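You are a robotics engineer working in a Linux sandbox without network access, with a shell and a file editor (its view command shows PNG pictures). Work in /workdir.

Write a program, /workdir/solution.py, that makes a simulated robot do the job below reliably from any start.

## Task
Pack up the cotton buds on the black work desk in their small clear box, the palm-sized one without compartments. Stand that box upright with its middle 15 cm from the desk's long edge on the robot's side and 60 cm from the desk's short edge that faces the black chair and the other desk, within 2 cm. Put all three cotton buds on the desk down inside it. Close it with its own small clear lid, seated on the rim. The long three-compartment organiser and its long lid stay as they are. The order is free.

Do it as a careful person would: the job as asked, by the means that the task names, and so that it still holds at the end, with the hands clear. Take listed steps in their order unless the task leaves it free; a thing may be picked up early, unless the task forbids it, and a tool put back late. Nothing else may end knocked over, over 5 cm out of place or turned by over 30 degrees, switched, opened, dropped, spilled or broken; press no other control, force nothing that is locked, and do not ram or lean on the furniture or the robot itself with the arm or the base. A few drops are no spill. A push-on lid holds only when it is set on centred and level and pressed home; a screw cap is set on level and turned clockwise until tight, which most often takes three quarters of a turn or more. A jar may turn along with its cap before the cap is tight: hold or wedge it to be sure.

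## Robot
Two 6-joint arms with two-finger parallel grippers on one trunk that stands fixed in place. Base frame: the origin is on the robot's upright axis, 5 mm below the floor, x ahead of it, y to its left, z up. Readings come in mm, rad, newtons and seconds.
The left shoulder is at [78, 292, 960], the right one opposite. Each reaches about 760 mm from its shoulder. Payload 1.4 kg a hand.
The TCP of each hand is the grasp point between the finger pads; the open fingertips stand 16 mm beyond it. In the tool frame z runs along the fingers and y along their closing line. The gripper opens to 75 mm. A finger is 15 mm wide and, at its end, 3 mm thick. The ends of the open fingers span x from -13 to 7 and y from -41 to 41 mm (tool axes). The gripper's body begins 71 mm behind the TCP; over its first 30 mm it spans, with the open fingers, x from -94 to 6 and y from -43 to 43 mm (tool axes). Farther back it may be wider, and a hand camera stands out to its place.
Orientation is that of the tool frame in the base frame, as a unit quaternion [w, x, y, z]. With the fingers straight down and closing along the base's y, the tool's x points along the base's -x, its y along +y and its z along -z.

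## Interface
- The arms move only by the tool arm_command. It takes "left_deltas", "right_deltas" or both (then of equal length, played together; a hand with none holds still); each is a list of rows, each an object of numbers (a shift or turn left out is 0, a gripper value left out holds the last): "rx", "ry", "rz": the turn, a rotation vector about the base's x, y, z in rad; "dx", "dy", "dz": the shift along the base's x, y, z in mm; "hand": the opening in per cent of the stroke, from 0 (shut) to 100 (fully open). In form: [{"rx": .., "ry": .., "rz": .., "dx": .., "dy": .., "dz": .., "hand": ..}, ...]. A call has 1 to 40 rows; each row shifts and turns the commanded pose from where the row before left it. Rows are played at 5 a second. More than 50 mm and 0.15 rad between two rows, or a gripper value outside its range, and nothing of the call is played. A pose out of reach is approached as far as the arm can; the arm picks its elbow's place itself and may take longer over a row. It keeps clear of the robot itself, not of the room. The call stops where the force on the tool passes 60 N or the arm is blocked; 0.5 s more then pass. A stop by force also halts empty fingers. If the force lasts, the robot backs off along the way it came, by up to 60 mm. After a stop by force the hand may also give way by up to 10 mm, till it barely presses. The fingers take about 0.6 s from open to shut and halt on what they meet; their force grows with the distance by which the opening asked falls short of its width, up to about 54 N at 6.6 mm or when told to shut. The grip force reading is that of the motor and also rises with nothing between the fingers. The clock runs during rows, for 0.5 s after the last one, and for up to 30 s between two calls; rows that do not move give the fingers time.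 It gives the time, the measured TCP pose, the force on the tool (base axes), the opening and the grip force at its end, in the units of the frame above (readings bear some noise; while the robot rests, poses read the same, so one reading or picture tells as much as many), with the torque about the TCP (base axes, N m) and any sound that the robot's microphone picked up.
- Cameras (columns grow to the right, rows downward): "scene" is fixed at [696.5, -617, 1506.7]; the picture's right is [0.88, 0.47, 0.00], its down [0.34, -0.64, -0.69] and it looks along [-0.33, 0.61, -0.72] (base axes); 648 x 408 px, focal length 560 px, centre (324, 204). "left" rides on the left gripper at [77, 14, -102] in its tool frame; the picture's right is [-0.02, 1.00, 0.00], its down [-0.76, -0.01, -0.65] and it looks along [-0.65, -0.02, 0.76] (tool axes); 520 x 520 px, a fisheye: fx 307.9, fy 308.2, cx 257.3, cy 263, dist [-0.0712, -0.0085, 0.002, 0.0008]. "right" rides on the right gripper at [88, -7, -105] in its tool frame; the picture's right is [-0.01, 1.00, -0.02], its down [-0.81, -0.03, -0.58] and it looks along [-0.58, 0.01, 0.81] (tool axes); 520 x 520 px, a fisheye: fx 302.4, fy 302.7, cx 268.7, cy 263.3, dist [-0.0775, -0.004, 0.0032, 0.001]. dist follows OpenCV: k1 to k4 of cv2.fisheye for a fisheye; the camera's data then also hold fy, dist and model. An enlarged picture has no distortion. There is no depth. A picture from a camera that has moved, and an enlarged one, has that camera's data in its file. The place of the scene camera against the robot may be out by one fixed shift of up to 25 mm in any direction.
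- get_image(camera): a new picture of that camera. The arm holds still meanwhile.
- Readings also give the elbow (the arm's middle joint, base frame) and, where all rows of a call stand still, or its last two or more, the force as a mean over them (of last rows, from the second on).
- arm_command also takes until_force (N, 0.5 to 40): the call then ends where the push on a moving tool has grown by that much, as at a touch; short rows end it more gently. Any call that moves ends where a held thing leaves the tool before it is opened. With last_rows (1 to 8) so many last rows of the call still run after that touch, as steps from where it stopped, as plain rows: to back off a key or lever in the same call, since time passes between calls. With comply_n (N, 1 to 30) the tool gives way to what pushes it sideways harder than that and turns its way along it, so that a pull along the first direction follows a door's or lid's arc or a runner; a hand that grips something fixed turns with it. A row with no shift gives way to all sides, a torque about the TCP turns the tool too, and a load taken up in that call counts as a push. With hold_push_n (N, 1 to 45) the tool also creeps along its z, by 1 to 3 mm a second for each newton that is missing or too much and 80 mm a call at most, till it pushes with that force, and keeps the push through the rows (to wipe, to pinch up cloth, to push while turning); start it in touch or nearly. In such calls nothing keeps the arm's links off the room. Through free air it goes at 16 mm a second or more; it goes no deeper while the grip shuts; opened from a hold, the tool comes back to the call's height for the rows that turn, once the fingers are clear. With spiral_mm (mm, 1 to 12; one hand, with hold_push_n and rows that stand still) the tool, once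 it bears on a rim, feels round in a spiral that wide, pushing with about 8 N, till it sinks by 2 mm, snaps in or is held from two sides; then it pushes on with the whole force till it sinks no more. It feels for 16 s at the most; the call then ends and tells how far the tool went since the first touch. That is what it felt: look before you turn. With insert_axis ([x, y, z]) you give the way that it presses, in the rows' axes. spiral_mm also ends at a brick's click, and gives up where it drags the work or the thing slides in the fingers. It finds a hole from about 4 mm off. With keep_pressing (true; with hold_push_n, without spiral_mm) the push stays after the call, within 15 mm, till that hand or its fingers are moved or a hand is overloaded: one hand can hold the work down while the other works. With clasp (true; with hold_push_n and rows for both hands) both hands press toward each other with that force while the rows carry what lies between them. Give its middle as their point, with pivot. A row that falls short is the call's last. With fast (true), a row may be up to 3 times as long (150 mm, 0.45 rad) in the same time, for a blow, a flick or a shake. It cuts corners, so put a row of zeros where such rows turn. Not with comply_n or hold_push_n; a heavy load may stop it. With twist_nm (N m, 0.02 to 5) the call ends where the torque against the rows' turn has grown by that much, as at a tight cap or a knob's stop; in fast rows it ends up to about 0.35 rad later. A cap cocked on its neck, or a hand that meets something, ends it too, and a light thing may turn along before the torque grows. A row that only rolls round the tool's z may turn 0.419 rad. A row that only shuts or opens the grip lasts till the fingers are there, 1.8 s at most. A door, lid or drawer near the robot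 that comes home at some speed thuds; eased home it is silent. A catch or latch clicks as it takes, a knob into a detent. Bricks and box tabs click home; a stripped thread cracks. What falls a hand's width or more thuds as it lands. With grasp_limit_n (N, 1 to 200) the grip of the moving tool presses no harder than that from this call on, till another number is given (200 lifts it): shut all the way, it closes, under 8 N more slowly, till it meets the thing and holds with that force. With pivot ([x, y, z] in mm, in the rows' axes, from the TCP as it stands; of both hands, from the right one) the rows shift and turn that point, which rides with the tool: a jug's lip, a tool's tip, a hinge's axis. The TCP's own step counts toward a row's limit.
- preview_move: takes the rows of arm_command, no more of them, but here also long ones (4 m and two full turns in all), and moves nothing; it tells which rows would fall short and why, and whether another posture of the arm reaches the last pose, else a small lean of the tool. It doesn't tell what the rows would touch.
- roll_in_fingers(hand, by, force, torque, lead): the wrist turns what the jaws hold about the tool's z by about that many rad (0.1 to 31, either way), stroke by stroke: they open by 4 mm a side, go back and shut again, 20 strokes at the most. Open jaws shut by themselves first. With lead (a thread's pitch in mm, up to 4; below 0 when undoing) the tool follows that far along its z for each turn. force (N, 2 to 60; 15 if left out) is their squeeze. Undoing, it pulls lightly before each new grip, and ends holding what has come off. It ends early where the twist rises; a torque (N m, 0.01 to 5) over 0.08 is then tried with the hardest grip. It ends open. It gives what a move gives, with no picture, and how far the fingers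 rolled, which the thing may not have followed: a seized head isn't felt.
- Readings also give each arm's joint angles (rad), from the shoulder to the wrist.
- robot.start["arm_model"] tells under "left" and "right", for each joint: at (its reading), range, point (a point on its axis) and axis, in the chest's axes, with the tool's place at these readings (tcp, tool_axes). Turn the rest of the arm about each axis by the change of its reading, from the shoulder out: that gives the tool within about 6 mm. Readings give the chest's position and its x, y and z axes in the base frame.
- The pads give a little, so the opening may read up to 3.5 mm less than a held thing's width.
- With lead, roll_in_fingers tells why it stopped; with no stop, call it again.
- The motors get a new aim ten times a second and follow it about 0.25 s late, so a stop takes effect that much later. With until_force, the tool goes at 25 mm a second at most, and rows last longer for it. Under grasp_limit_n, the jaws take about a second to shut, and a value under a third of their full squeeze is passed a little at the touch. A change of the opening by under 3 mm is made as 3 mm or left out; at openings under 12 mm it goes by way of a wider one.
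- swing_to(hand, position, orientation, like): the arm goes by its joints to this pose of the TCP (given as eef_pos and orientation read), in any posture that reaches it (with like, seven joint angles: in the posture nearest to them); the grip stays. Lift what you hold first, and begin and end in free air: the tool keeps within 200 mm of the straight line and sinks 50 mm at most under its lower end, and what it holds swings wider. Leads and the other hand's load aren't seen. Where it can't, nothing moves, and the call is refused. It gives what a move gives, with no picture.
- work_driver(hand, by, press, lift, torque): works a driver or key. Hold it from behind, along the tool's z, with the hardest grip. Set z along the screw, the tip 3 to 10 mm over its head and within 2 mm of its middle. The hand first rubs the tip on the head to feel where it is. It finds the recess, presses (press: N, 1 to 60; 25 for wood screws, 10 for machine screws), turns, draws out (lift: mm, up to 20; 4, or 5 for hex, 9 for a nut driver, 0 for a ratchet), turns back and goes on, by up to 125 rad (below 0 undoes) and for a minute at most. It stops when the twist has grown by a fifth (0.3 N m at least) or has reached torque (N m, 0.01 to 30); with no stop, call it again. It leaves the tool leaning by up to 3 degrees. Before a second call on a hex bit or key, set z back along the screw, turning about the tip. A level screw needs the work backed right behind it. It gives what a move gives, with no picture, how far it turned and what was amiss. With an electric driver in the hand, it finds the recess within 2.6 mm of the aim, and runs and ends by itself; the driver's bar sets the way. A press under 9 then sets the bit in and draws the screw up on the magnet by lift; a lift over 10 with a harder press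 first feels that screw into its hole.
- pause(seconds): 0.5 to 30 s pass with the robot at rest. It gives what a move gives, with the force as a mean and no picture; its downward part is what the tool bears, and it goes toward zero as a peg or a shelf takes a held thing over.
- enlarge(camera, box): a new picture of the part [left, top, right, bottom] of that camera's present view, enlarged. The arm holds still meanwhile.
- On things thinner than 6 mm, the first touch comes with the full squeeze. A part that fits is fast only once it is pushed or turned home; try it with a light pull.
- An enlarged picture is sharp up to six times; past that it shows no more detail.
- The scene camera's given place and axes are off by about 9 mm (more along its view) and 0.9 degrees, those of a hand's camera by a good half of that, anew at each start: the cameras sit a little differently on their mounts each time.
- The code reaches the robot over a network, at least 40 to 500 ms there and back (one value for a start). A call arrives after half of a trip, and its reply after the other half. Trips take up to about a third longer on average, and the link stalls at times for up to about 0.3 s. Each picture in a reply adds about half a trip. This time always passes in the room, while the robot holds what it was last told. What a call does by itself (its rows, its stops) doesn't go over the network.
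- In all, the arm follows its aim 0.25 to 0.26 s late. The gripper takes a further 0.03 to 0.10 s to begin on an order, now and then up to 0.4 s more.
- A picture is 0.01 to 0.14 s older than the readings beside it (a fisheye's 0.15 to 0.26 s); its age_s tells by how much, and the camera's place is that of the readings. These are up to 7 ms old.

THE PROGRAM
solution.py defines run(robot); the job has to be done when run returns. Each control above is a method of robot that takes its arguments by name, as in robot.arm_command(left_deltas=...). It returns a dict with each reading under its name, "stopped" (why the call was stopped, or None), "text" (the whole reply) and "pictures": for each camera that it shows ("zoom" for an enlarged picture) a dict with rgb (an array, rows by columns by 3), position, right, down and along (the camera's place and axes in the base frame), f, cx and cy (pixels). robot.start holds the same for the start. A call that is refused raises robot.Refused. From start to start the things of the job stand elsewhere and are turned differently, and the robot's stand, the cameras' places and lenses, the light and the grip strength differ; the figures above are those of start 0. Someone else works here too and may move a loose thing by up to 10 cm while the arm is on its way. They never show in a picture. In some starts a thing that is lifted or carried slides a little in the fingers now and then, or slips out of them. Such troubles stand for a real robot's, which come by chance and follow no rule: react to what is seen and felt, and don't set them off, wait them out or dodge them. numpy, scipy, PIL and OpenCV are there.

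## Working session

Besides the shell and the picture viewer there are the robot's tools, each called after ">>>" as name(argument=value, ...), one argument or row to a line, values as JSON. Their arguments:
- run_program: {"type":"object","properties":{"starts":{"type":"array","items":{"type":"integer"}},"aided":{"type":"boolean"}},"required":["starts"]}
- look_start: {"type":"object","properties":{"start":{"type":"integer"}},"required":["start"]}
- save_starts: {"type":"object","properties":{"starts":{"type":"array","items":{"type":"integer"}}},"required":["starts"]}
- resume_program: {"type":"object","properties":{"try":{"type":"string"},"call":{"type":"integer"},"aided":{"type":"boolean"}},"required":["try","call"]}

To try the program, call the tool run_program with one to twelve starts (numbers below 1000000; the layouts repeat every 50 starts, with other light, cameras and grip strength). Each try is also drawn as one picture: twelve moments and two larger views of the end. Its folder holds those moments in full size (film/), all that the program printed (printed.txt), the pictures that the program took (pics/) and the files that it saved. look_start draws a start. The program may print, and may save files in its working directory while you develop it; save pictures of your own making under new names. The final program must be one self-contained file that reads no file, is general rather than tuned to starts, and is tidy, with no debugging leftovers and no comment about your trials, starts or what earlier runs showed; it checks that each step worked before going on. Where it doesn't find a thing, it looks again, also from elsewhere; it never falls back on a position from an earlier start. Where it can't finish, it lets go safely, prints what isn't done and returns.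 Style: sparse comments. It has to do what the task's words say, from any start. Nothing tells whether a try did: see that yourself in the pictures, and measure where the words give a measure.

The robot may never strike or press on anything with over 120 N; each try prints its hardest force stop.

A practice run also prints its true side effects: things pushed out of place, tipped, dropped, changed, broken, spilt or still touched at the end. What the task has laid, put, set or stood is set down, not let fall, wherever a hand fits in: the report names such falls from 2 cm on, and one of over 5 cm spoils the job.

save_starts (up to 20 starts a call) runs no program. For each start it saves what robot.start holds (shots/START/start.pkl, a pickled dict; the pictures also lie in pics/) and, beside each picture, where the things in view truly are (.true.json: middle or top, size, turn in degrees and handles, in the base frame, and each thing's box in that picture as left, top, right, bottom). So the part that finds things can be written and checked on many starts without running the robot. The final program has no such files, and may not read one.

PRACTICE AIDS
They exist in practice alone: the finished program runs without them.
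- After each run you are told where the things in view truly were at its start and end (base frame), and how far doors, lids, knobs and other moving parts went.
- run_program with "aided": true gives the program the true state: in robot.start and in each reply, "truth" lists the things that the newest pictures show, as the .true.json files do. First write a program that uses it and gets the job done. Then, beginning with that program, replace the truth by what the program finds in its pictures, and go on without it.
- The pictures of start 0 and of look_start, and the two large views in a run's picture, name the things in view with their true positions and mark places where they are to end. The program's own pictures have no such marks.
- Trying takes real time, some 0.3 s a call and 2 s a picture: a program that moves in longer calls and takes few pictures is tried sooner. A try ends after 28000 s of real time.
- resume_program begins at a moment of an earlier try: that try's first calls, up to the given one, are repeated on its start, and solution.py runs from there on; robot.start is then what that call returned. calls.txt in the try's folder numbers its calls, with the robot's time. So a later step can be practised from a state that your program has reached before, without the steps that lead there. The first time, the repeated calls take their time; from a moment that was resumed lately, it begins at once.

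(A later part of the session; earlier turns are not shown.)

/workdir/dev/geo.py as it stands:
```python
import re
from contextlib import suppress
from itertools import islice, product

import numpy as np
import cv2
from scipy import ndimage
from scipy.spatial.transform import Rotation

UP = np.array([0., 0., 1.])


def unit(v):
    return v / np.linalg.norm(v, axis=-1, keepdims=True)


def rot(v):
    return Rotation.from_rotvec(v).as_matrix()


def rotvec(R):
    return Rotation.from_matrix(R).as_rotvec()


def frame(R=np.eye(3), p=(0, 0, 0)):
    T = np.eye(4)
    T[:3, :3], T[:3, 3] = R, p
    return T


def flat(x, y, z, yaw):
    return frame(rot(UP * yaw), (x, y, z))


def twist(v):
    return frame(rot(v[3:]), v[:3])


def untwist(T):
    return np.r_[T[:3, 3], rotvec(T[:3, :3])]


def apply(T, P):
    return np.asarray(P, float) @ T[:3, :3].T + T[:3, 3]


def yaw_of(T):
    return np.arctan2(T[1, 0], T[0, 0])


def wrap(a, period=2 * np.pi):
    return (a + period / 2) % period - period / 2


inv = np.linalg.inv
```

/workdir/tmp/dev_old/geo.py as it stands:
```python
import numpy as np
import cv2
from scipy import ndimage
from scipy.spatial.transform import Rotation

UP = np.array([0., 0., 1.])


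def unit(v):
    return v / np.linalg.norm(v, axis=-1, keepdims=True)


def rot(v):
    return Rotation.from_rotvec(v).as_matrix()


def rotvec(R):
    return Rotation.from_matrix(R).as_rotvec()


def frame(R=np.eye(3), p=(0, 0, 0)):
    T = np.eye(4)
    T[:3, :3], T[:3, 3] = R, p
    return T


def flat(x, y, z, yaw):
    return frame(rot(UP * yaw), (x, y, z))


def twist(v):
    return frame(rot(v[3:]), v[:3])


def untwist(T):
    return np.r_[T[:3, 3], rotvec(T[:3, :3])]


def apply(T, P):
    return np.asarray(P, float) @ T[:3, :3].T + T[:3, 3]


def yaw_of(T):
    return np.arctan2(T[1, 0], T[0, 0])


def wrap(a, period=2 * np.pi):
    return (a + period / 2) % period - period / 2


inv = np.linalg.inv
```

```bash
cd /workdir && cat build.sh && wc -l dev/*.py && cat dev/job.py
```

```text
#!/bin/bash
# usage: build.sh part... ; development build with the call recorder
cd /workdir/dev; cat geo.py vis.py arm.py world.py "$@" | grep -v '#dev$' | sed 's/^def run(robot)/def _run(robot)/' > ../solution.py; cat rec.py >> ../solution.py; python3 -m py_compile ../solution.py
   370 dev/arm.py
    72 dev/base.py
    19 dev/ds.py
    44 dev/e10.py
    64 dev/e11.py
    14 dev/e12.py
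    10 dev/e13.py
    54 dev/e14.py
    13 dev/e15.py
    20 dev/e16.py
    30 dev/e17.py
    28 dev/e18.py
    29 dev/e19.py
    29 dev/e2.py
    17 dev/e20.py
    26 dev/e21.py
    48 dev/e22.py
    28 dev/e23.py
    32 dev/e3.py
    30 dev/e4.py
    57 dev/e5.py
    44 dev/e6.py
    17 dev/e7.py
    47 dev/e8.py
    31 dev/e9.py
    55 dev/geo.py
   429 dev/job.py
   418 dev/job38.py
    44 dev/rec.py
    13 dev/stop.py
   398 dev/vis.py
   244 dev/world.py
    32 dev/x.py
  2806 total
from world import *  #dev


SLOTS = (10., -10., 0.)
PRESS = 45.


def over(T, height, pitch):
    """Tool pose with the fingertips that high over the thing at T, closing across it, leaning toward its x."""
    R = T[:3, :3] @ rot((0, -pitch, 0)) @ DOWN
    return frame(R, apply(T, (-4, 0, height)) - R @ TIP)


def best_place(places, cost):
    place = min(places, key=cost, default=None)
    if place is None:
        raise GiveUp('there is no free place within reach')
    return place


class Job(World):
    def __init__(self, robot):
        super().__init__(robot)
        self.held = self.lost_at = self.worker = self.brought_to = None
        self.studied, self.nudged, self.blind_spots = [], [], []
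        self.presses = self.nudges = self.misses = 0

    def persist(self, step, tries):
        """Repeats the step till it reports its aim as reached."""
        trouble = 'it took too many tries'
        for _ in range(tries):
            try:
                self.put_back()
                if step():
                    return
            except Setback as setback:
                trouble = setback
                dbg('SETBACK', setback)
        raise GiveUp(trouble)

    def survey(self):
        for arm in self.arms:
            for turn in (0, 0.3, -0.3):
                arm.go(frame(rot(UP * turn) @ rot((0, -1.1, 0)) @ DOWN, (480, arm.side * 330, 1100)), 950)
                if arm.calibrate():
                    break
            arm.park()
        self.find(BOX)
        self.acquaint(self.nearest(self.place('box')[:3, 3]))
        self.measure_desk()
        self.find(LID)
        return True

    def acquaint(self, arm):
        if arm not in self.studied:
            if not self.study(arm, BOX):
                self.find(BOX)
                raise Setback('the box was moved')
            self.studied.append(arm)

    def spots(self):
        corner = self.place('corner')
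        return [corner @ flat(x, y, 0, 0) for x in range(70, 215, 20) for y in range(200, 900, 20)]

    def pitch_for(self, arm, *places, pitches=(0.1, 0.2, 0.3)):
        """The least lean with which the arm can hold a box or lid at all the places, or None."""
        return next((p for p in pitches if all(arm.reaches(over(arm.facing(T), 30, p)) for T in places)), None)

    def crowding(self, shell, start, end):
        """Cost of the other things' nearness to the shell's straight way and to its end."""
        other = LID if shell is BOX else BOX
        points = np.vstack([apply(self.place(other.name), other.footprint)]
                           + [apply(T, np.linspace(*BUD_ENDS, 5)) for T in self.buds])
        gaps = np.array([shell.gap(T, points) for T in straight(start, end, 15)])
        return 15 * max(0, 45 - gaps[-1]) + 8 * np.maximum(0, 12 - gaps).sum()

    def drag(self, P, to):
        """Slides the thing whose top is at P till that point is over to, pressing with the shut fingertips."""
        to = np.r_[to[:2], P[2]]
        for tilt, roll, arm in product(np.arange(0.1, 0.75, 0.1), ROLLS, self.arms):
            R = arm.leaning(P, tilt, roll)
            start, end = (frame(R, Q - R @ TIP) for Q in (P, to))
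            if arm.reaches(start) and arm.reaches(end):
                break
        else:
            raise GiveUp('a thing lies out of reach')
        dbg('DRAG', arm.name, tilt, roll, P[:2], to[:2])
        self.move(arm, shifted(start, 10 * UP), 0, within=2)
        arm.shift(-24 * UP, 3)
        end = arm.as_read(end)
        arm.play(straight(arm.aim, shifted(end, -14 * UP), 8))
        for _ in range(8):
            miss = (end - arm.reading)[:3, 3] * (1, 1, 0)
            dbg('   miss', miss, arm.force)
            if np.linalg.norm(miss) < 3:
                break
            arm.shift(miss, 4)
        arm.shift((arm.reading - arm.aim)[:3, 3] * (1, 1, 0), 6)
        arm.lift(25)
        show()

    def fetch(self, shell, arm):
        """Drags the shell toward a free place where the arm can grasp it."""
        T = self.place(shell.name)
        ends = [flat(*S[:3, 3], yaw_of(T)) for S in self.spots() if 330 < arm.distance(S[:3, 3]) < 480]
        end = best_place(ends, lambda S: np.linalg.norm(S - T) + self.crowding(shell, T, S))
        P, way = T[:3, 3] + FLOOR * UP, (end - T)[:3, 3]
        if shell is LID:
            # The fingertips creep over the lid as they pull it, and would flip it at its edge.
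            behind = np.clip(660 - arm.distance(P), -14, 14)
            way *= min(1, 2.6 * (24 + behind) / np.linalg.norm(way))
            P = T[:3, 3] + LID.size[2] * UP - behind * unit(way)
        self.drag(P, P + way)
        self.assume(shell, shifted(T, 0.9 * way))

    def close_on(self, arm, width, force):
        """Shuts the fingers on a thing that wide; where they drag on the desk, the hand eases off."""
        self.held = arm, arm.pose, min(arm.width, STROKE)
        for _ in range(3):
            with suppress(Setback):
                arm.grip(0, force)
            if arm.width < width + 2:
                break
            dbg('EASE', arm.width)
            arm.shift(5 * UP)

    def let_go(self, arm, opening):
        arm.grip(opening)
        self.held = None
        arm.lift(35)

    def put_back(self):
        """Sets what a hand may still hold down where it was taken up."""
        if self.held:
            arm, origin, opening = self.held
            arm.lift(max(0, origin[2, 3] + 32 - arm.pose[2, 3]))
            arm.go(shifted(origin, 6 * UP), origin[2, 3] + 40)
            arm.shift(-6 * UP, 2)
            self.let_go(arm, opening)

    def confirm(self, arm, shell):
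        """Takes a last look from close by. Where that failed before though the shell was there, it needn't succeed."""
        P = self.place(shell.name)[:3, 3]
        if not self.sight(arm, shell) and all(np.linalg.norm(P - Q) > 8 for Q in self.blind_spots):
            self.blind_spots.append(P)
            raise Setback(f'the {shell.name} was moved')

    def take(self, shell, arm, pitch):
        """Grasps the shell across its width and returns its pose in the tool's frame."""
        def level():
            T = arm.facing(self.place(shell.name))
            return flat(*T[:3, 3], yaw_of(T))
        self.move(arm, over(level(), 45, pitch), STROKE)
        self.confirm(arm, shell)
        T = level()
        arm.go(over(T, shell.size[2] + 6, pitch), within=1.2)
        arm.shift(-(shell.size[2] + 8) * UP, 2)
        self.close_on(arm, shell.size[1], 12)
        dbg('TAKE', shell.name, arm.name, pitch, arm.width, untwist(inv(T) @ arm.pose)[:3], arm.force)
        if abs(arm.width - shell.size[1] + 1) > 3:
            self.let_go(arm, STROKE)
            raise Setback(f'the fingers missed the {shell.name}')
        return inv(arm.pose) @ T

    def bring_box(self, *users):
        """Carries the box to a free place that is handy for these arms, and within the first one's reach."""
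        def cost(start, end):
            stretch = max(380, *(user.distance(end[:3, 3]) for user in users))
            return stretch + 0.3 * np.linalg.norm(end[:3, 3] - self.goal) + self.crowding(BOX, start, end)
        self.locate(BOX)
        T = self.place('box')
        arm = users[0] if self.pitch_for(users[0], T) else self.nearest(T[:3, 3])
        if not self.pitch_for(arm, T):
            self.fetch(BOX, arm)
        else:
            self.acquaint(arm)
            spots = sorted((S for S in self.spots() if np.linalg.norm(S - T) > 15), key=lambda S: cost(S, S))
            spots = islice((S for S in spots if self.pitch_for(arm, T, S) and self.pitch_for(users[0], S)), 25)
            end = best_place(spots, lambda S: cost(T, S))
            dbg('BRING', arm.name, users[0].name, T[:2, 3], end[:2, 3])
            grasp = self.take(BOX, arm, self.pitch_for(arm, T, end))
            tool = shifted(arm.facing(end), 6 * UP) @ inv(grasp)
            try:
                arm.lift(12)
                arm.go(tool, step=20)
                arm.shift(-14 * UP, 2)
            finally:
                self.assume(BOX, arm.pose @ grasp)
            self.let_go(arm, STROKE)
        show()
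        self.locate(BOX)

    def bud_grasp(self, arm, bud):
        """The bud's pose as the fingers will take it and their pitch, as upright as the reach allows, or None."""
        options = product(np.arange(0.15, 0.7, 0.1), (0, .15, -.15, .3, -.3), (0, .2, -.2), (0, np.pi))
        for pitch, side, slack, end in sorted(options, key=lambda o: o[0] + 2 * abs(o[1]) + 2 * abs(o[2])):
            T = arm.facing(bud) @ flat(0, 0, 0, end + slack) @ frame(rot((side, 0, 0)))
            if arm.reaches(over(T, 15, pitch)) and arm.reaches(over(arm.facing(self.place('box')), 30, pitch)):
                return T, pitch
        return None

    def pick_bud(self, arm, bud):
        """Grasps and lifts the bud; returns its pose in the tool's frame."""
        plan = self.bud_grasp(arm, bud)
        if plan is None or self.misses and arm.distance(bud[:3, 3]) > 560:
            P, inward = bud[:3, 3] - 2 * UP, arm.near_side(bud) * bud[:3, 1]
            self.misses = 0
            self.drag(P - 14 * inward, P + 60 * inward)
            raise Setback('a bud lay out of reach')
        T, pitch = plan
        depth = 12 + 12 * pitch + 20 * abs(T[2, 1]) + 3 * (self.misses % 3)
        self.misses += 1
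        opening = 13 if BOX.gap(self.place('box'), [bud[:3, 3]]) < 22 else 22
        dbg('PICK', arm.name, pitch, np.degrees(untwist(inv(arm.facing(bud)) @ T)[3:]))
        self.move(arm, shifted(over(T, -2, pitch), 35 * UP), opening)
        seen = self.sight_bud(arm, bud, 20)
        if seen is not None:
            if abs(seen[:2, 0] @ bud[:2, 0]) < 0.99:
                raise Setback('a bud was moved')
            T = frame(T[:3, :3], seen[:3, 3])
        self.move(arm, shifted(over(T, -2, pitch), 8 * UP), within=1.5)
        arm.shift(-depth * UP, 2)
        dbg('   down', untwist(inv(over(T, -2, pitch)) @ arm.pose)[:3], arm.force)
        self.close_on(arm, 4, 16)
        arm.lift(22)
        dbg('   width', arm.width); show('cotton bud')
        return self.centre_bud(arm, inv(over(np.eye(4), -2, pitch)))

    def centre_bud(self, arm, grasp):
        """Corrects the grasp by where the held bud's near end is seen."""
        T = arm.pose @ grasp
        offset = bud_offset(arm.look(apply(T, [(-50, 0, 0), (-10, 0, 0)]), 10), T)
        dbg('   end', offset)
        if offset is None or offset < -4 and arm.width < 0.3:
            raise Setback('the bud is not in the fingers')
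        return grasp @ flat(offset, 0, 0, 0)

    def approach_box(self, arm, grasp, ahead, aside, height):
        """Brings the held thing beside the box and returns the box's pose as seen from there."""
        box = arm.facing(self.place('box'))
        arm.go(box @ flat(ahead, aside * arm.near_side(box), height, 0) @ inv(grasp))
        self.confirm(arm, BOX)
        return arm.facing(self.place('box'))

    def lay_bud(self, arm, grasp):
        taken = apply(inv(arm.facing(self.place('box'))), np.reshape([T[:3, 3] for T in self.packed], (-1, 3)))[:, 1]
        slot = max(SLOTS, key=lambda y: abs(taken - y).min(initial=99))
        T = self.approach_box(arm, grasp, 0, 55, 22) @ flat(-1.5, slot, 26, 0)
        grasp = self.centre_bud(arm, grasp)
        arm.go(T @ inv(grasp), arm.pose[2, 3] + 26, within=1.2)
        arm.shift(-24 * UP, 3)
        dbg('   in', untwist(inv(T) @ arm.pose @ grasp)[:3], arm.force)
        if (arm.pose @ grasp)[2, 3] > self.desk + 15:
            raise Setback('the bud did not go into the box')
        self.packed.append(T)
        self.let_go(arm, 13)

    def fill_box(self):
        """Puts one more bud in; true once all three are seen to lie in the box."""
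        sticking_out = self.count_packed(self.worker)
        if len(self.packed) == 3:
            return True
        if not sticking_out and len(self.buds) < 3 - len(self.packed):
            self.find_buds(3 - len(self.packed), self.lost_at)
        buds = sticking_out or self.buds
        if not buds:
            raise GiveUp('a bud was not found')
        box = self.place('box')
        pairs = [(arm, k) for k, bud in enumerate(buds) for arm in self.arms
                 if arm.distance(bud[:3, 3]) < 500 or arm is self.nearest(bud[:3, 3])]
        arm, k = min(pairs, key=lambda p: p[0].distance(buds[p[1]][:3, 3]) + 999 * (not self.pitch_for(p[0], box)))
        if not self.pitch_for(arm, box):
            self.worker = None
            self.bring_box(arm, *self.arms)
            return False
        self.acquaint(arm)
        bud = buds.pop(k)
        self.worker, self.lost_at = arm, bud[:3, 3]
        if not sticking_out:
            bud = self.inspect_bud(arm, bud)
        grasp = self.pick_bud(arm, bud)
        try:
            self.lay_bud(arm, grasp)
        finally:
            self.lost_at = arm.pose[:3, 3]
        self.misses = 0
        return False

    def inspect_bud(self, arm, bud):
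        for roll in ROLLS:
            if self.peer(bud[:3, 3], 220, roll, arm) and (seen := self.sight_bud(arm, bud, 35)) is not None:
                return seen
        raise Setback('a bud was moved')

    def centre_lid(self, arm, grasp):
        """Corrects the grasp by how the lid is seen to sit between the fingers."""
        view, spread = arm.look(apply(grasp, LID.points), 12, arm.eye_mount), (6, 1, 5, .01, .06, .01)
        starts = [fit_shell(view, LID, grasp @ flat(x, 0, -2, 0), spread)[0] for x in (-7, 0, 7)]
        seen, _, score = max((fit_shell(view, LID, T, spread) for T in starts), key=lambda fit: fit[2])
        dbg('HELD', score, untwist(inv(grasp) @ seen) * (1, 1, 1, 57, 57, 57))
        if arm.width < LID.size[1] - 5:
            raise Setback('the lid is not in the fingers')
        return seen if score > 0.3 else grasp

    def set_lid_on(self, arm, grasp):
        """Lays the held lid on the rim, a little toward the arm, so that two sides of its skirt drop past the walls."""
        arm.lift(self.desk + 26 - (arm.pose @ grasp)[2, 3])
        box = self.approach_box(arm, grasp, 15, 84, 30)
        grasp = self.centre_lid(arm, grasp)
        low_sides = [arm.near_side(box) * box[:3, 1], -box[:3, 0]]
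        arm.go(shifted(box, 24 * UP + 3.5 * sum(low_sides)) @ inv(grasp), arm.pose[2, 3] + 16, within=1.2)
        arm.shift(-5 * UP, 2)
        self.assume(LID, arm.pose @ grasp)
        dbg('ON', untwist(inv(box) @ arm.pose @ grasp) * (1, 1, 1, 57, 57, 57), arm.force); rel(self, 'ON')
        return low_sides

    def nudge_lid(self, side):
        """Pushes the lid from that side till its skirt bears on the wall, which centres it.
        The push is brisk, so that the light box stays behind for that long."""
        lid = self.place('lid')
        P = np.r_[lid[:2, 3], self.desk + 11] + side * (LID.size[:2] @ abs(side @ lid[:3, :2]) / 2 + 70)
        self.nudged = [side]
        for arm, pitch in product(sorted(self.arms, key=lambda arm: arm is not self.worker), np.arange(0.1, 0.65, 0.1)):
            across = arm.facing(flat(*P, np.arctan2(side[0], -side[1])))
            R = rot(0.25 * np.cross(UP, side)) @ over(across, 0, pitch)[:3, :3]
            start = frame(R, P - R @ TIP)
            if arm.reaches(start) and arm.reaches(shifted(start, -110 * side)):
                self.move(arm, start, 0, within=2.5)
                self.assume(LID, shifted(lid, -42 * side))
                arm.play([shifted(arm.aim, -way * side) for way in (55, 110, 110)], fast=True)
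                dbg('   pushed', arm.name, pitch, apply(arm.pose, TIP)[2] - self.desk)
                arm.shift(22 * side + 8 * UP, 5)
                arm.shift(40 * UP)
                rel(self, 'NUDGE')
                return
        dbg('NUDGE unreachable')

    def press_lid(self, arm):
        lid = arm.facing(self.place('lid'))
        T = flat(*lid[:2, 3], self.desk, yaw_of(lid))
        self.move(arm, over(T, 38, self.pitch_for(arm, T) or 0.5), 30, within=2)
        arm.shift(-18 * UP, 4)
        way = [arm.aim] + arm.strained(-PRESS * UP)
        self.presses, self.nudged = self.presses + 1, []
        with suppress(Setback):
            arm.play(way + way[-1:] * 2 + way[::-1])
        dbg('PRESS', untwist(inv(T) @ arm.pose)[:3], arm.force)
        arm.lift(25)
        rel(self, 'PRESSED')

    def lay_lid(self, arm):
        """Takes the lid from where it lies and centres it on the box."""
        grasp = self.take(LID, arm, self.pitch_for(arm, self.place('lid'), self.place('box')) or 0.45)
        self.lid_lifted, self.worker, self.presses, self.nudges = True, arm, 0, 0
        low_sides = self.set_lid_on(arm, grasp)
        self.let_go(arm, STROKE)
        rel(self, 'FREE')
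        for side in low_sides:
            self.nudge_lid(side)

    def cover_box(self):
        """Takes the next step toward getting the lid off the desk and onto the box."""
        arm = self.nearest(self.place('lid')[:3, 3])
        self.locate(BOX)
        box = self.place('box')
        if not self.pitch_for(arm, box):
            self.bring_box(arm)
        elif arm.distance(box[:3, 3]) > 440 and self.brought_to is not arm:
            self.bring_box(arm)
            self.brought_to = arm
        elif self.lid_rest[2, 3] or not self.pitch_for(arm, self.place('lid'), box):
            self.fetch(LID, arm)
        else:
            self.acquaint(arm)
            self.lay_lid(arm)

    def close_box(self):
        """Takes the next step toward a closed box; true once the lid is pressed home and seen to be seated."""
        arm = self.locate(LID, self.worker if self.lid_lifted else None)
        if self.lid_rest[2, 3] < SEATED - 3:
            self.cover_box()
            return False
        gap, low_sides = self.lie_of_lid(arm)
        if gap < 2.8 and self.presses:
            return True
        loose = [side for side in low_sides if all(side @ done < 0.7 for done in self.nudged)]
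        if self.presses >= 2 or gap > 2.8 and not low_sides:
            self.assume(BOX, self.place('lid'), 5)
            self.lay_lid(arm)
        elif loose and self.nudges < 3:
            self.nudges += 1
            self.nudge_lid(loose[0])
        else:
            self.press_lid(arm)
        return False

    def place_box(self):
        """Slides the closed box toward its goal; true once it is seen to stand there."""
        self.locate(LID)
        if self.lid_rest[2, 3] < SEATED - 3:
            self.persist(self.close_box, 24)
        P = self.place('lid')[:3, 3]
        dbg('GOAL', P - self.goal, err(self, None))
        if np.linalg.norm((P - self.goal)[:2]) < 6:
            return True
        self.drag(P + LID.size[2] * UP, self.goal)
        self.assume(LID, frame(self.place('lid')[:3, :3], self.goal))
        return False

    def retire(self):
        for step in (self.put_back, self.left.park, self.right.park):
            for _ in range(3):
                with suppress(Setback):
                    step()


def run(robot):
    job = Job(robot)
    steps = [(job.survey, 4, 'finding the box, its lid and its place'), (job.fill_box, 16, 'putting the buds in'),
             (job.close_box, 24, 'closing the box'), (job.place_box, 6, 'standing the box at its place')]
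    try:
        while steps:
            job.persist(*steps[0][:2])
            steps.pop(0)
    except (GiveUp, robot.Refused) as reason:
        print(f'Stopped, as {reason}. Not done:', '; '.join(name for *_, name in steps))
    finally:
        job.retire()
    verdict(job)  #dbg
```

```bash
cd /workdir && cat dev/geo.py dev/arm.py
```

```text
import re
from contextlib import suppress
from itertools import islice, product

import numpy as np
import cv2
from scipy import ndimage
from scipy.spatial.transform import Rotation

UP = np.array([0., 0., 1.])


def unit(v):
    return v / np.linalg.norm(v, axis=-1, keepdims=True)


def rot(v):
    return Rotation.from_rotvec(v).as_matrix()


def rotvec(R):
    return Rotation.from_matrix(R).as_rotvec()


def frame(R=np.eye(3), p=(0, 0, 0)):
    T = np.eye(4)
    T[:3, :3], T[:3, 3] = R, p
    return T


def flat(x, y, z, yaw):
    return frame(rot(UP * yaw), (x, y, z))


def twist(v):
    return frame(rot(v[3:]), v[:3])


def untwist(T):
    return np.r_[T[:3, 3], rotvec(T[:3, :3])]


def apply(T, P):
    return np.asarray(P, float) @ T[:3, :3].T + T[:3, 3]


def yaw_of(T):
    return np.arctan2(T[1, 0], T[0, 0])


def wrap(a, period=2 * np.pi):
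    return (a + period / 2) % period - period / 2


inv = np.linalg.inv
from vis import *  #dev


JOINTS = [0, 1, 3, 4, 5, 6]
DOWN = np.diag([-1., 1., -1.])
STROKE = 75.
TIP = np.array([6., 0., 16.])
CLEAR_RAY = np.array([-0.26, 0., 0.966])


class Setback(Exception):
    """A step went wrong; the job may go on after a fresh look."""


class GiveUp(Exception):
    """The job cannot go on."""


class Belief:
    """Kalman filter over the robot's calibration errors and the places of things."""

    def __init__(self):
        self.x, self.cov, self.slots = np.zeros(0), np.zeros((0, 0)), {}

    def __getitem__(self, name):
        return self.x[self.slots[name]]

    def __contains__(self, name):
        return name in self.slots

    def set(self, name, mean, sigma):
        if name not in self.slots:
            n = len(sigma)
            self.slots[name] = np.arange(n) + len(self.x)
            self.x, self.cov = np.pad(self.x, (0, n)), np.pad(self.cov, (0, n))
        self.fade(name, 0., sigma)
        self.x[self.slots[name]] = mean

    def fade(self, name, keep, sigma):
        k = self.slots[name]
        self.x[k] *= keep
        self.cov[k] *= keep
        self.cov[:, k] *= keep
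        self.cov[k, k] += (1 - keep ** 2) * np.square(sigma)

    def update(self, names, residual, gate=np.inf):
        """Takes in residual() = 0, given in standard deviations, unless it is over gate of them off."""
        k = np.concatenate([self.slots[n] for n in names])
        prior = self.x.copy()
        for _ in range(3):
            r = residual()
            H = np.zeros((len(r), len(prior)))
            for i in k:
                self.x[i] += 1e-5
                H[:, i] = (residual() - r) / 1e-5
                self.x[i] -= 1e-5
            surprise = -r - H @ (prior - self.x)
            weight = inv(H @ self.cov @ H.T + np.eye(len(r)))
            gain = self.cov @ H.T @ weight
            self.x = prior + gain @ surprise
        self.misfit = np.sqrt(surprise @ weight @ surprise)
        if self.misfit > gate:
            self.x = prior
            return False
        rest = np.eye(len(prior)) - gain @ H
        self.cov = rest @ self.cov @ rest.T + gain @ gain.T
        return True


class Chain:
    """Kinematics of one arm, in the frame of its readings."""

    def __init__(self, model, chest):
        self.model, self.chest = model, frame(p=chest)
        self.at = np.array(model['at'])[JOINTS]
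        self.low, self.high = np.array(model['range'])[JOINTS].T
        self.side = -np.sign(model['axis'][0][2])
        _, points, tool = self.joints(np.array([0, 0, 1, 1, 1, 0]) * np.pi / 2)
        self.base, self.shoulder = points[0, :2], points[1] - np.r_[points[0, :2], 0]
        self.upper, fore = points[2, 2] - points[1, 2], points[3] - points[2]
        self.fore, self.crook = np.linalg.norm(fore), np.arctan2(fore[2], fore[0])
        self.drop = points[3, 2] - points[4, 2]
        self.wrist = apply(inv(tool), np.r_[points[3, :2], points[4, 2]])
        self.low[2] = self.crook + 0.15

    def joints(self, q):
        T, axes, points = self.chest, [], []
        for j, turn in zip(JOINTS, q - self.at):
            axis, point = unit(np.array(self.model['axis'][j])), np.array(self.model['point'][j])
            axes.append(T[:3, :3] @ axis)
            points.append(apply(T, point))
            R = rot(axis * turn)
            T = T @ frame(R, point - R @ point)
        return np.array(axes), np.array(points), T @ frame(np.array(self.model['tool_axes']).T, self.model['tcp'])

    def forward(self, q):
        return self.joints(q)[2]

    def solve(self, T):
        """Joint angles for a tool pose, and how far (mm) the arm could still stretch there."""
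        w = apply(T, self.wrist)
        bearing = np.arctan2(*(w[:2] - self.base)[::-1])
        R = rot(UP * -bearing) @ T[:3, :3]
        pitch, swing = np.arctan2(R[0, 2], R[2, 2]) % (2 * np.pi), np.arcsin(np.clip(R[1, 2], -1, 1))
        rolled = (rot((0, pitch - np.pi, 0)) @ rot((swing, 0, 0)) @ DOWN).T @ R
        r = np.linalg.norm(w[:2] - self.base) - self.shoulder[0] - self.drop * np.sin(pitch)
        z = w[2] - self.shoulder[2] - self.drop * np.cos(pitch)
        a, b = self.upper, self.fore
        bend = np.arccos(np.clip((r * r + z * z - a * a - b * b) / (2 * a * b), -1, 1))
        lean = np.arctan2(r, z) - np.arctan2(b * np.sin(bend), a + b * np.cos(bend))
        q = np.array([-self.side * bearing, lean, bend + self.crook, pitch - lean - bend - self.crook,
                      np.pi / 2 + self.side * swing, -self.side * yaw_of(rolled)])
        return q, a + b - np.hypot(r, z)

    def reaches(self, T, spare=8., margin=0.08):
        q, slack = self.solve(T)
        return slack >= spare and np.all((q > self.low + margin) & (q < self.high - margin))

    def error_modes(self, q):
        """Tool shifts and turns due to joint offsets, sag under weight and a misplaced base."""
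        axes, points, tool = self.joints(q)
        tcp, eye = tool[:3, 3], np.eye(3)
        by_joint = np.c_[np.cross(axes, tcp - points), axes].T
        loads = [(1.2, points[1:3].mean(axis=0)), (1.0, points[2:4].mean(axis=0)),
                 (1.4, apply(tool, (-40, 0, -130)))]
        torque = [sum(kg * np.cross(c - points[j], -0.01 * UP) @ axes[j] for kg, c in loads[j - 1:]) for j in (1, 2, 3)]
        tilt = np.c_[np.cross(eye[:2], tcp - points[0]), eye[:2]].T
        return np.hstack([by_joint, by_joint[:, 1:4] * torque, np.eye(6)[:, :3], tilt])


class Camera:
    """A camera whose true pose, eye(), depends on the belief's states."""

    def __init__(self, robot, belief, name):
        self.robot, self.belief, self.name = robot, belief, name
        self.lens = robot.start['pictures'][name]

    def look(self, points=None, margin=0., eye=None):
        """The whole picture, or an enlarged one of the points (None if they are out of sight)."""
        eye = self.eye() if eye is None else eye
        if points is None:
            return View(self.robot.get_image(camera=self.name)['pictures'][self.name], eye)
        whole = View(self.lens, eye)
        uv, pad = whole.project(points), margin / whole.pixel_mm(np.mean(points, axis=0))
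        box = np.clip([uv.min(axis=0) - pad, uv.max(axis=0) + pad], 0, whole.grey.shape[::-1]).astype(int)
        if np.min(box[1] - box[0]) < 12:
            return None
        view = View(self.robot.enlarge(camera=self.name, box=box.ravel().tolist())['pictures']['zoom'], eye)
        VIEWS.append((len(LOG) - 1, view.T))  #dbg
        return view


class Scene(Camera):
    def __init__(self, robot, belief):
        super().__init__(robot, belief, 'scene')
        self.given, self.states = camera_frame(self.lens), ['scene']
        belief.set('scene', 0., [15, 15, 20, .015, .015, .015])

    def eye(self):
        return self.given @ twist(self.belief['scene'])


def shifted(T, shift, turn=(0, 0, 0)):
    return frame(rot(turn) @ T[:3, :3], T[:3, 3] + shift)


def difference(A, B):
    return np.r_[A[:3, 3] - B[:3, 3], rotvec(A[:3, :3] @ B[:3, :3].T)]


def straight(start, end, step=25.):
    d = difference(end, start)
    n = int(max(np.linalg.norm(d[:3]) / step, np.linalg.norm(d[3:]) / 0.12)) + 1
    return [shifted(start, d[:3] * k / n, d[3:] * k / n) for k in range(1, n + 1)]


class Arm(Camera):
    """One arm with its camera. Poses are true ones unless they are called readings or aims."""

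    MODE_SIGMA = [.015, .04, .03, .04, .03, .04, .003, .005, .02, 8, 8, 8, .01, .01]
    LOCAL_SIGMA = [1.5, 1.5, 1., .004, .004, .004]
    MOUNT_SIGMA = [4, 4, 10, .008, .008, .008]
    STIFFNESS = np.array([80, 80, 80, 20, 15, 15]) * 1e3
    LEAD = np.array([.03, 0, 0, 0, .04, .04])

    def __init__(self, robot, belief, name):
        super().__init__(robot, belief, name)
        self.chain = Chain(robot.start['arm_model'][name], robot.start['chest position'])
        self.side = self.chain.side
        self.states = [name + ' ' + s for s in ('modes', 'local', 'mount')]
        for state, sigma in zip(self.states, (self.MODE_SIGMA, self.LOCAL_SIGMA, self.MOUNT_SIGMA)):
            belief.set(state, 0., sigma)
        self.note(robot.start)
        self.aim, self.seen_at, self.parked = self.reading, self.q, False
        self.mount = inv(self.reading) @ camera_frame(self.lens)
        for x, y in ((380, 300), (380, 0), (480, 200)):
            modes = self.chain.error_modes(self.chain.solve(frame(DOWN, (x, self.side * y, 800)))[0])
            belief.update(self.states[:1], lambda: modes[:3] @ belief[self.states[0]] / (8, 8, 4))

    def note(self, reply):
        w, x, y, z = reply[self.name + '_orientation']
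        self.reading = frame(Rotation.from_quat([x, y, z, w]).as_matrix(), reply[self.name + '_eef_pos'])
        self.q = self.chain.solve(self.reading)[0]
        self.modes = self.chain.error_modes(self.q)
        self.width = reply[self.name + '_grip_width']
        self.force = np.array(reply[self.name + '_contact_force'])

    def corrected(self, reading, modes):
        e = modes @ self.belief[self.states[0]] + self.belief[self.states[1]]
        return shifted(reading, e[:3], e[3:])

    def as_read(self, T):
        reading = T
        for _ in range(3):
            modes = self.chain.error_modes(self.chain.solve(reading)[0])
            reading = T @ inv(self.corrected(reading, modes)) @ reading
        return reading

    @property
    def pose(self):
        return self.corrected(self.reading, self.modes)

    @property
    def eye_mount(self):
        return self.mount @ twist(self.belief[self.states[2]])

    def eye(self):
        return self.pose @ self.eye_mount

    def look(self, *args, **kwargs):
        # What the error model leaves over holds only near the posture in which it was seen.
        moved = np.linalg.norm((self.q - self.seen_at) / (1, 1, 1, 1, 1, 2))
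        self.belief.fade(self.states[1], np.exp(-moved / 1.5), self.LOCAL_SIGMA)
        self.seen_at = self.q
        return super().look(*args, **kwargs)

    def reaches(self, T, spare=12.):
        return self.chain.reaches(self.as_read(T), spare)

    def distance(self, P):
        return np.linalg.norm(P[:2] - self.chain.base)

    def bearing(self, P):
        return np.arctan2(*(P[:2] - self.chain.base)[::-1])

    def facing(self, T):
        """The same thing's pose with its x leading away from this arm."""
        return T @ flat(0, 0, 0, np.pi * (T[:2, 0] @ (T[:2, 3] - self.chain.base) < 0))

    def near_side(self, T):
        """1 if the y of the thing at T leads toward this arm, else -1."""
        return np.sign(T[:2, 1] @ (self.chain.base - T[:2, 3]))

    def leaning(self, P, tilt, roll):
        return rot(UP * self.bearing(P)) @ rot((0, -tilt, 0)) @ rot(UP * roll) @ DOWN

    def vantage(self, P, distance, roll):
        """Pose from which the camera sees P from about that far, as steeply as the reach allows."""
        for tilt, scale in product(np.arange(0, 0.95, 0.1), (1, 0.85, 1.2)):
            R = self.leaning(P, tilt, roll)
            T = frame(R, P - R @ (scale * distance * CLEAR_RAY + self.mount[:3, 3]))
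            if apply(T, [(6, -41, 16), (6, 41, 16)])[:, 2].min() > P[2] + 35 and self.reaches(T):
                return T
        return None

    def rows(self, aims):
        self.parked = False
        for T in aims:
            step = difference(T, self.aim)
            self.aim = shifted(self.aim, step[:3], step[3:])
            yield dict(zip(('dx', 'dy', 'dz', 'rx', 'ry', 'rz'), step.tolist()))

    def play(self, aims, opening=None, **options):
        for i in range(0, len(aims), 40):
            rows = list(self.rows(aims[i:i + 40]))
            if opening is not None:
                rows[0]['hand'] = float(100 * opening / STROKE)
            reply = self.robot.arm_command(**{self.name + '_deltas': rows}, **options)
            self.note(reply)
            shortfall = max(map(float, re.findall(r'short by ([\d.]+) mm', reply['text'])), default=0)
            if reply['stopped'] or shortfall > 5:
                self.aim = self.reading
                raise Setback(reply['stopped'] or 'a pose was out of reach')

    def grip(self, opening, force=200):
        self.play([self.aim] * 4, opening, grasp_limit_n=force)

    def shift(self, by, step=10.):
        way = straight(self.aim, self.eased(shifted(self.aim, by)), step)
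        self.play(way + way[-1:])

    def lift(self, height):
        """Rises after a way down. The first step only takes up the joints' friction, which would draw the hand in."""
        slack = 6 * np.r_[unit(self.aim[:2, 3] - self.chain.base), 0] + 15 * UP
        start = self.eased(shifted(self.aim, slack + UP * max(0, self.reading[2, 3] - self.aim[2, 3])))
        way = straight(self.aim, start, 12) + straight(start, self.eased(shifted(start, height * UP)), 10)
        r0 = self.reading  #dbg
        self.play(way + way[-1:])
        dbg('   lift', height, rot(-UP * self.bearing(r0[:3, 3])) @ (self.reading - r0)[:3, 3], np.degrees(rot(-UP * self.bearing(r0[:3, 3])) @ difference(self.reading, r0)[3:]))

    def strained(self, force, steps=8):
        """Aims that bend the soft joints till the fingertips, where they stand, push with that much more force."""
        axes, points, _ = self.chain.joints(self.q)
        bend = np.sum(axes * np.cross(apply(self.reading, TIP) - points, force), axis=1) / self.STIFFNESS
        q = self.chain.solve(self.aim)[0]
        rest = inv(self.chain.forward(q)) @ self.aim
        return [self.chain.forward(q + bend * (k + 1) / steps) @ rest for k in range(steps)]

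    def eased(self, aim):
        """The aim, drawn in as far as the arm needs."""
        inward = np.r_[unit(self.chain.base - aim[:2, 3]), 0]
        options = (shifted(aim, inward * d) for d in range(0, 120, 3))
        return next((T for T in options if self.chain.reaches(shifted(T, 10 * UP), 2, 0.02)), aim)

    def curved(self, start, end, step=35.):
        """Way by the joints, at heights that run evenly from start to end."""
        a, b = self.chain.solve(start)[0], self.chain.solve(end)[0]
        n = int(max(np.linalg.norm(end[:3, 3] - start[:3, 3]) / step, np.abs(b - a).max() / 0.13)) + 1
        while True:
            way = [self.chain.forward(a + (b - a) * k / n) for k in range(1, n)] + [end.copy()]
            for k, T in enumerate(way, 1):
                T[2, 3] = start[2, 3] + (end[2, 3] - start[2, 3]) * k / n
            steps = np.array([difference(B, A) for A, B in zip([start] + way, way)])
            if np.all(np.linalg.norm(steps.reshape(-1, 2, 3), axis=2) < (1.2 * step, 0.14)):
                return way
            if n > 200:
                raise Setback('no way was found')
            n += 1 + n // 5

    def go(self, T, level=0., opening=None, within=None, step=35.):
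        """Goes to T, travelling no lower than level. Every joint arrives from the same side each time,
        so that friction and play repeat; with within (mm), the arrival is repeated till it is that close."""
        goal = self.as_read(T)
        level += goal[2, 3] - T[2, 3]
        above = self.eased(shifted(goal, UP * max(20, level - goal[2, 3])))
        lead = self.chain.forward(self.chain.solve(above)[0] + self.LEAD)
        for _ in range(6 if within else 1):
            risen = self.eased(shifted(self.aim, UP * max(0, level - self.aim[2, 3])))
            way = straight(self.aim, risen, step) + self.curved(risen, lead, step) + [lead]
            way += straight(lead, above, 8) + [above] + straight(above, shifted(goal, UP * 8), step)
            self.play(way + straight(way[-1], goal, 3) + [goal], opening)
            self.aim = self.reading
            error = np.linalg.norm(difference(goal, self.reading) * (1, 1, .3, 20, 20, 40))
            dbg('go', difference(goal, self.reading)[:3], error)
            if not within or error < within:
                return
        if error > within + 3:
            raise Setback('the hand did not get to its place')

    def park(self):
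        if not self.parked:
            self.go(frame(rot((0, -0.15, 0)) @ DOWN, (280, self.side * 450, 990)), 890, STROKE)
            self.parked = True

    def calibrate(self):
        """Finds where the camera sits on its bracket, from the fingertips that it sees."""
        seen = 0
        for opening, sides in ((STROKE, (-1, 1)), (0, (0,))):
            self.grip(opening)
            for side in sides:
                tip = TIP + (0, side * (self.width / 2 + 1), 0)
                view = self.look([tip - 8 * UP], 22, self.eye_mount)
                pixel = find_tip(view, tip)

                def residual():
                    view.T = self.eye_mount
                    return (view.project(tip) - pixel) * view.pixel_mm(tip) / 0.25
                seen += pixel is not None and self.belief.update(self.states[2:], residual, 4.5)
                dbg('tip', self.belief.misfit, self.belief[self.states[2]])
        return seen == 3
```

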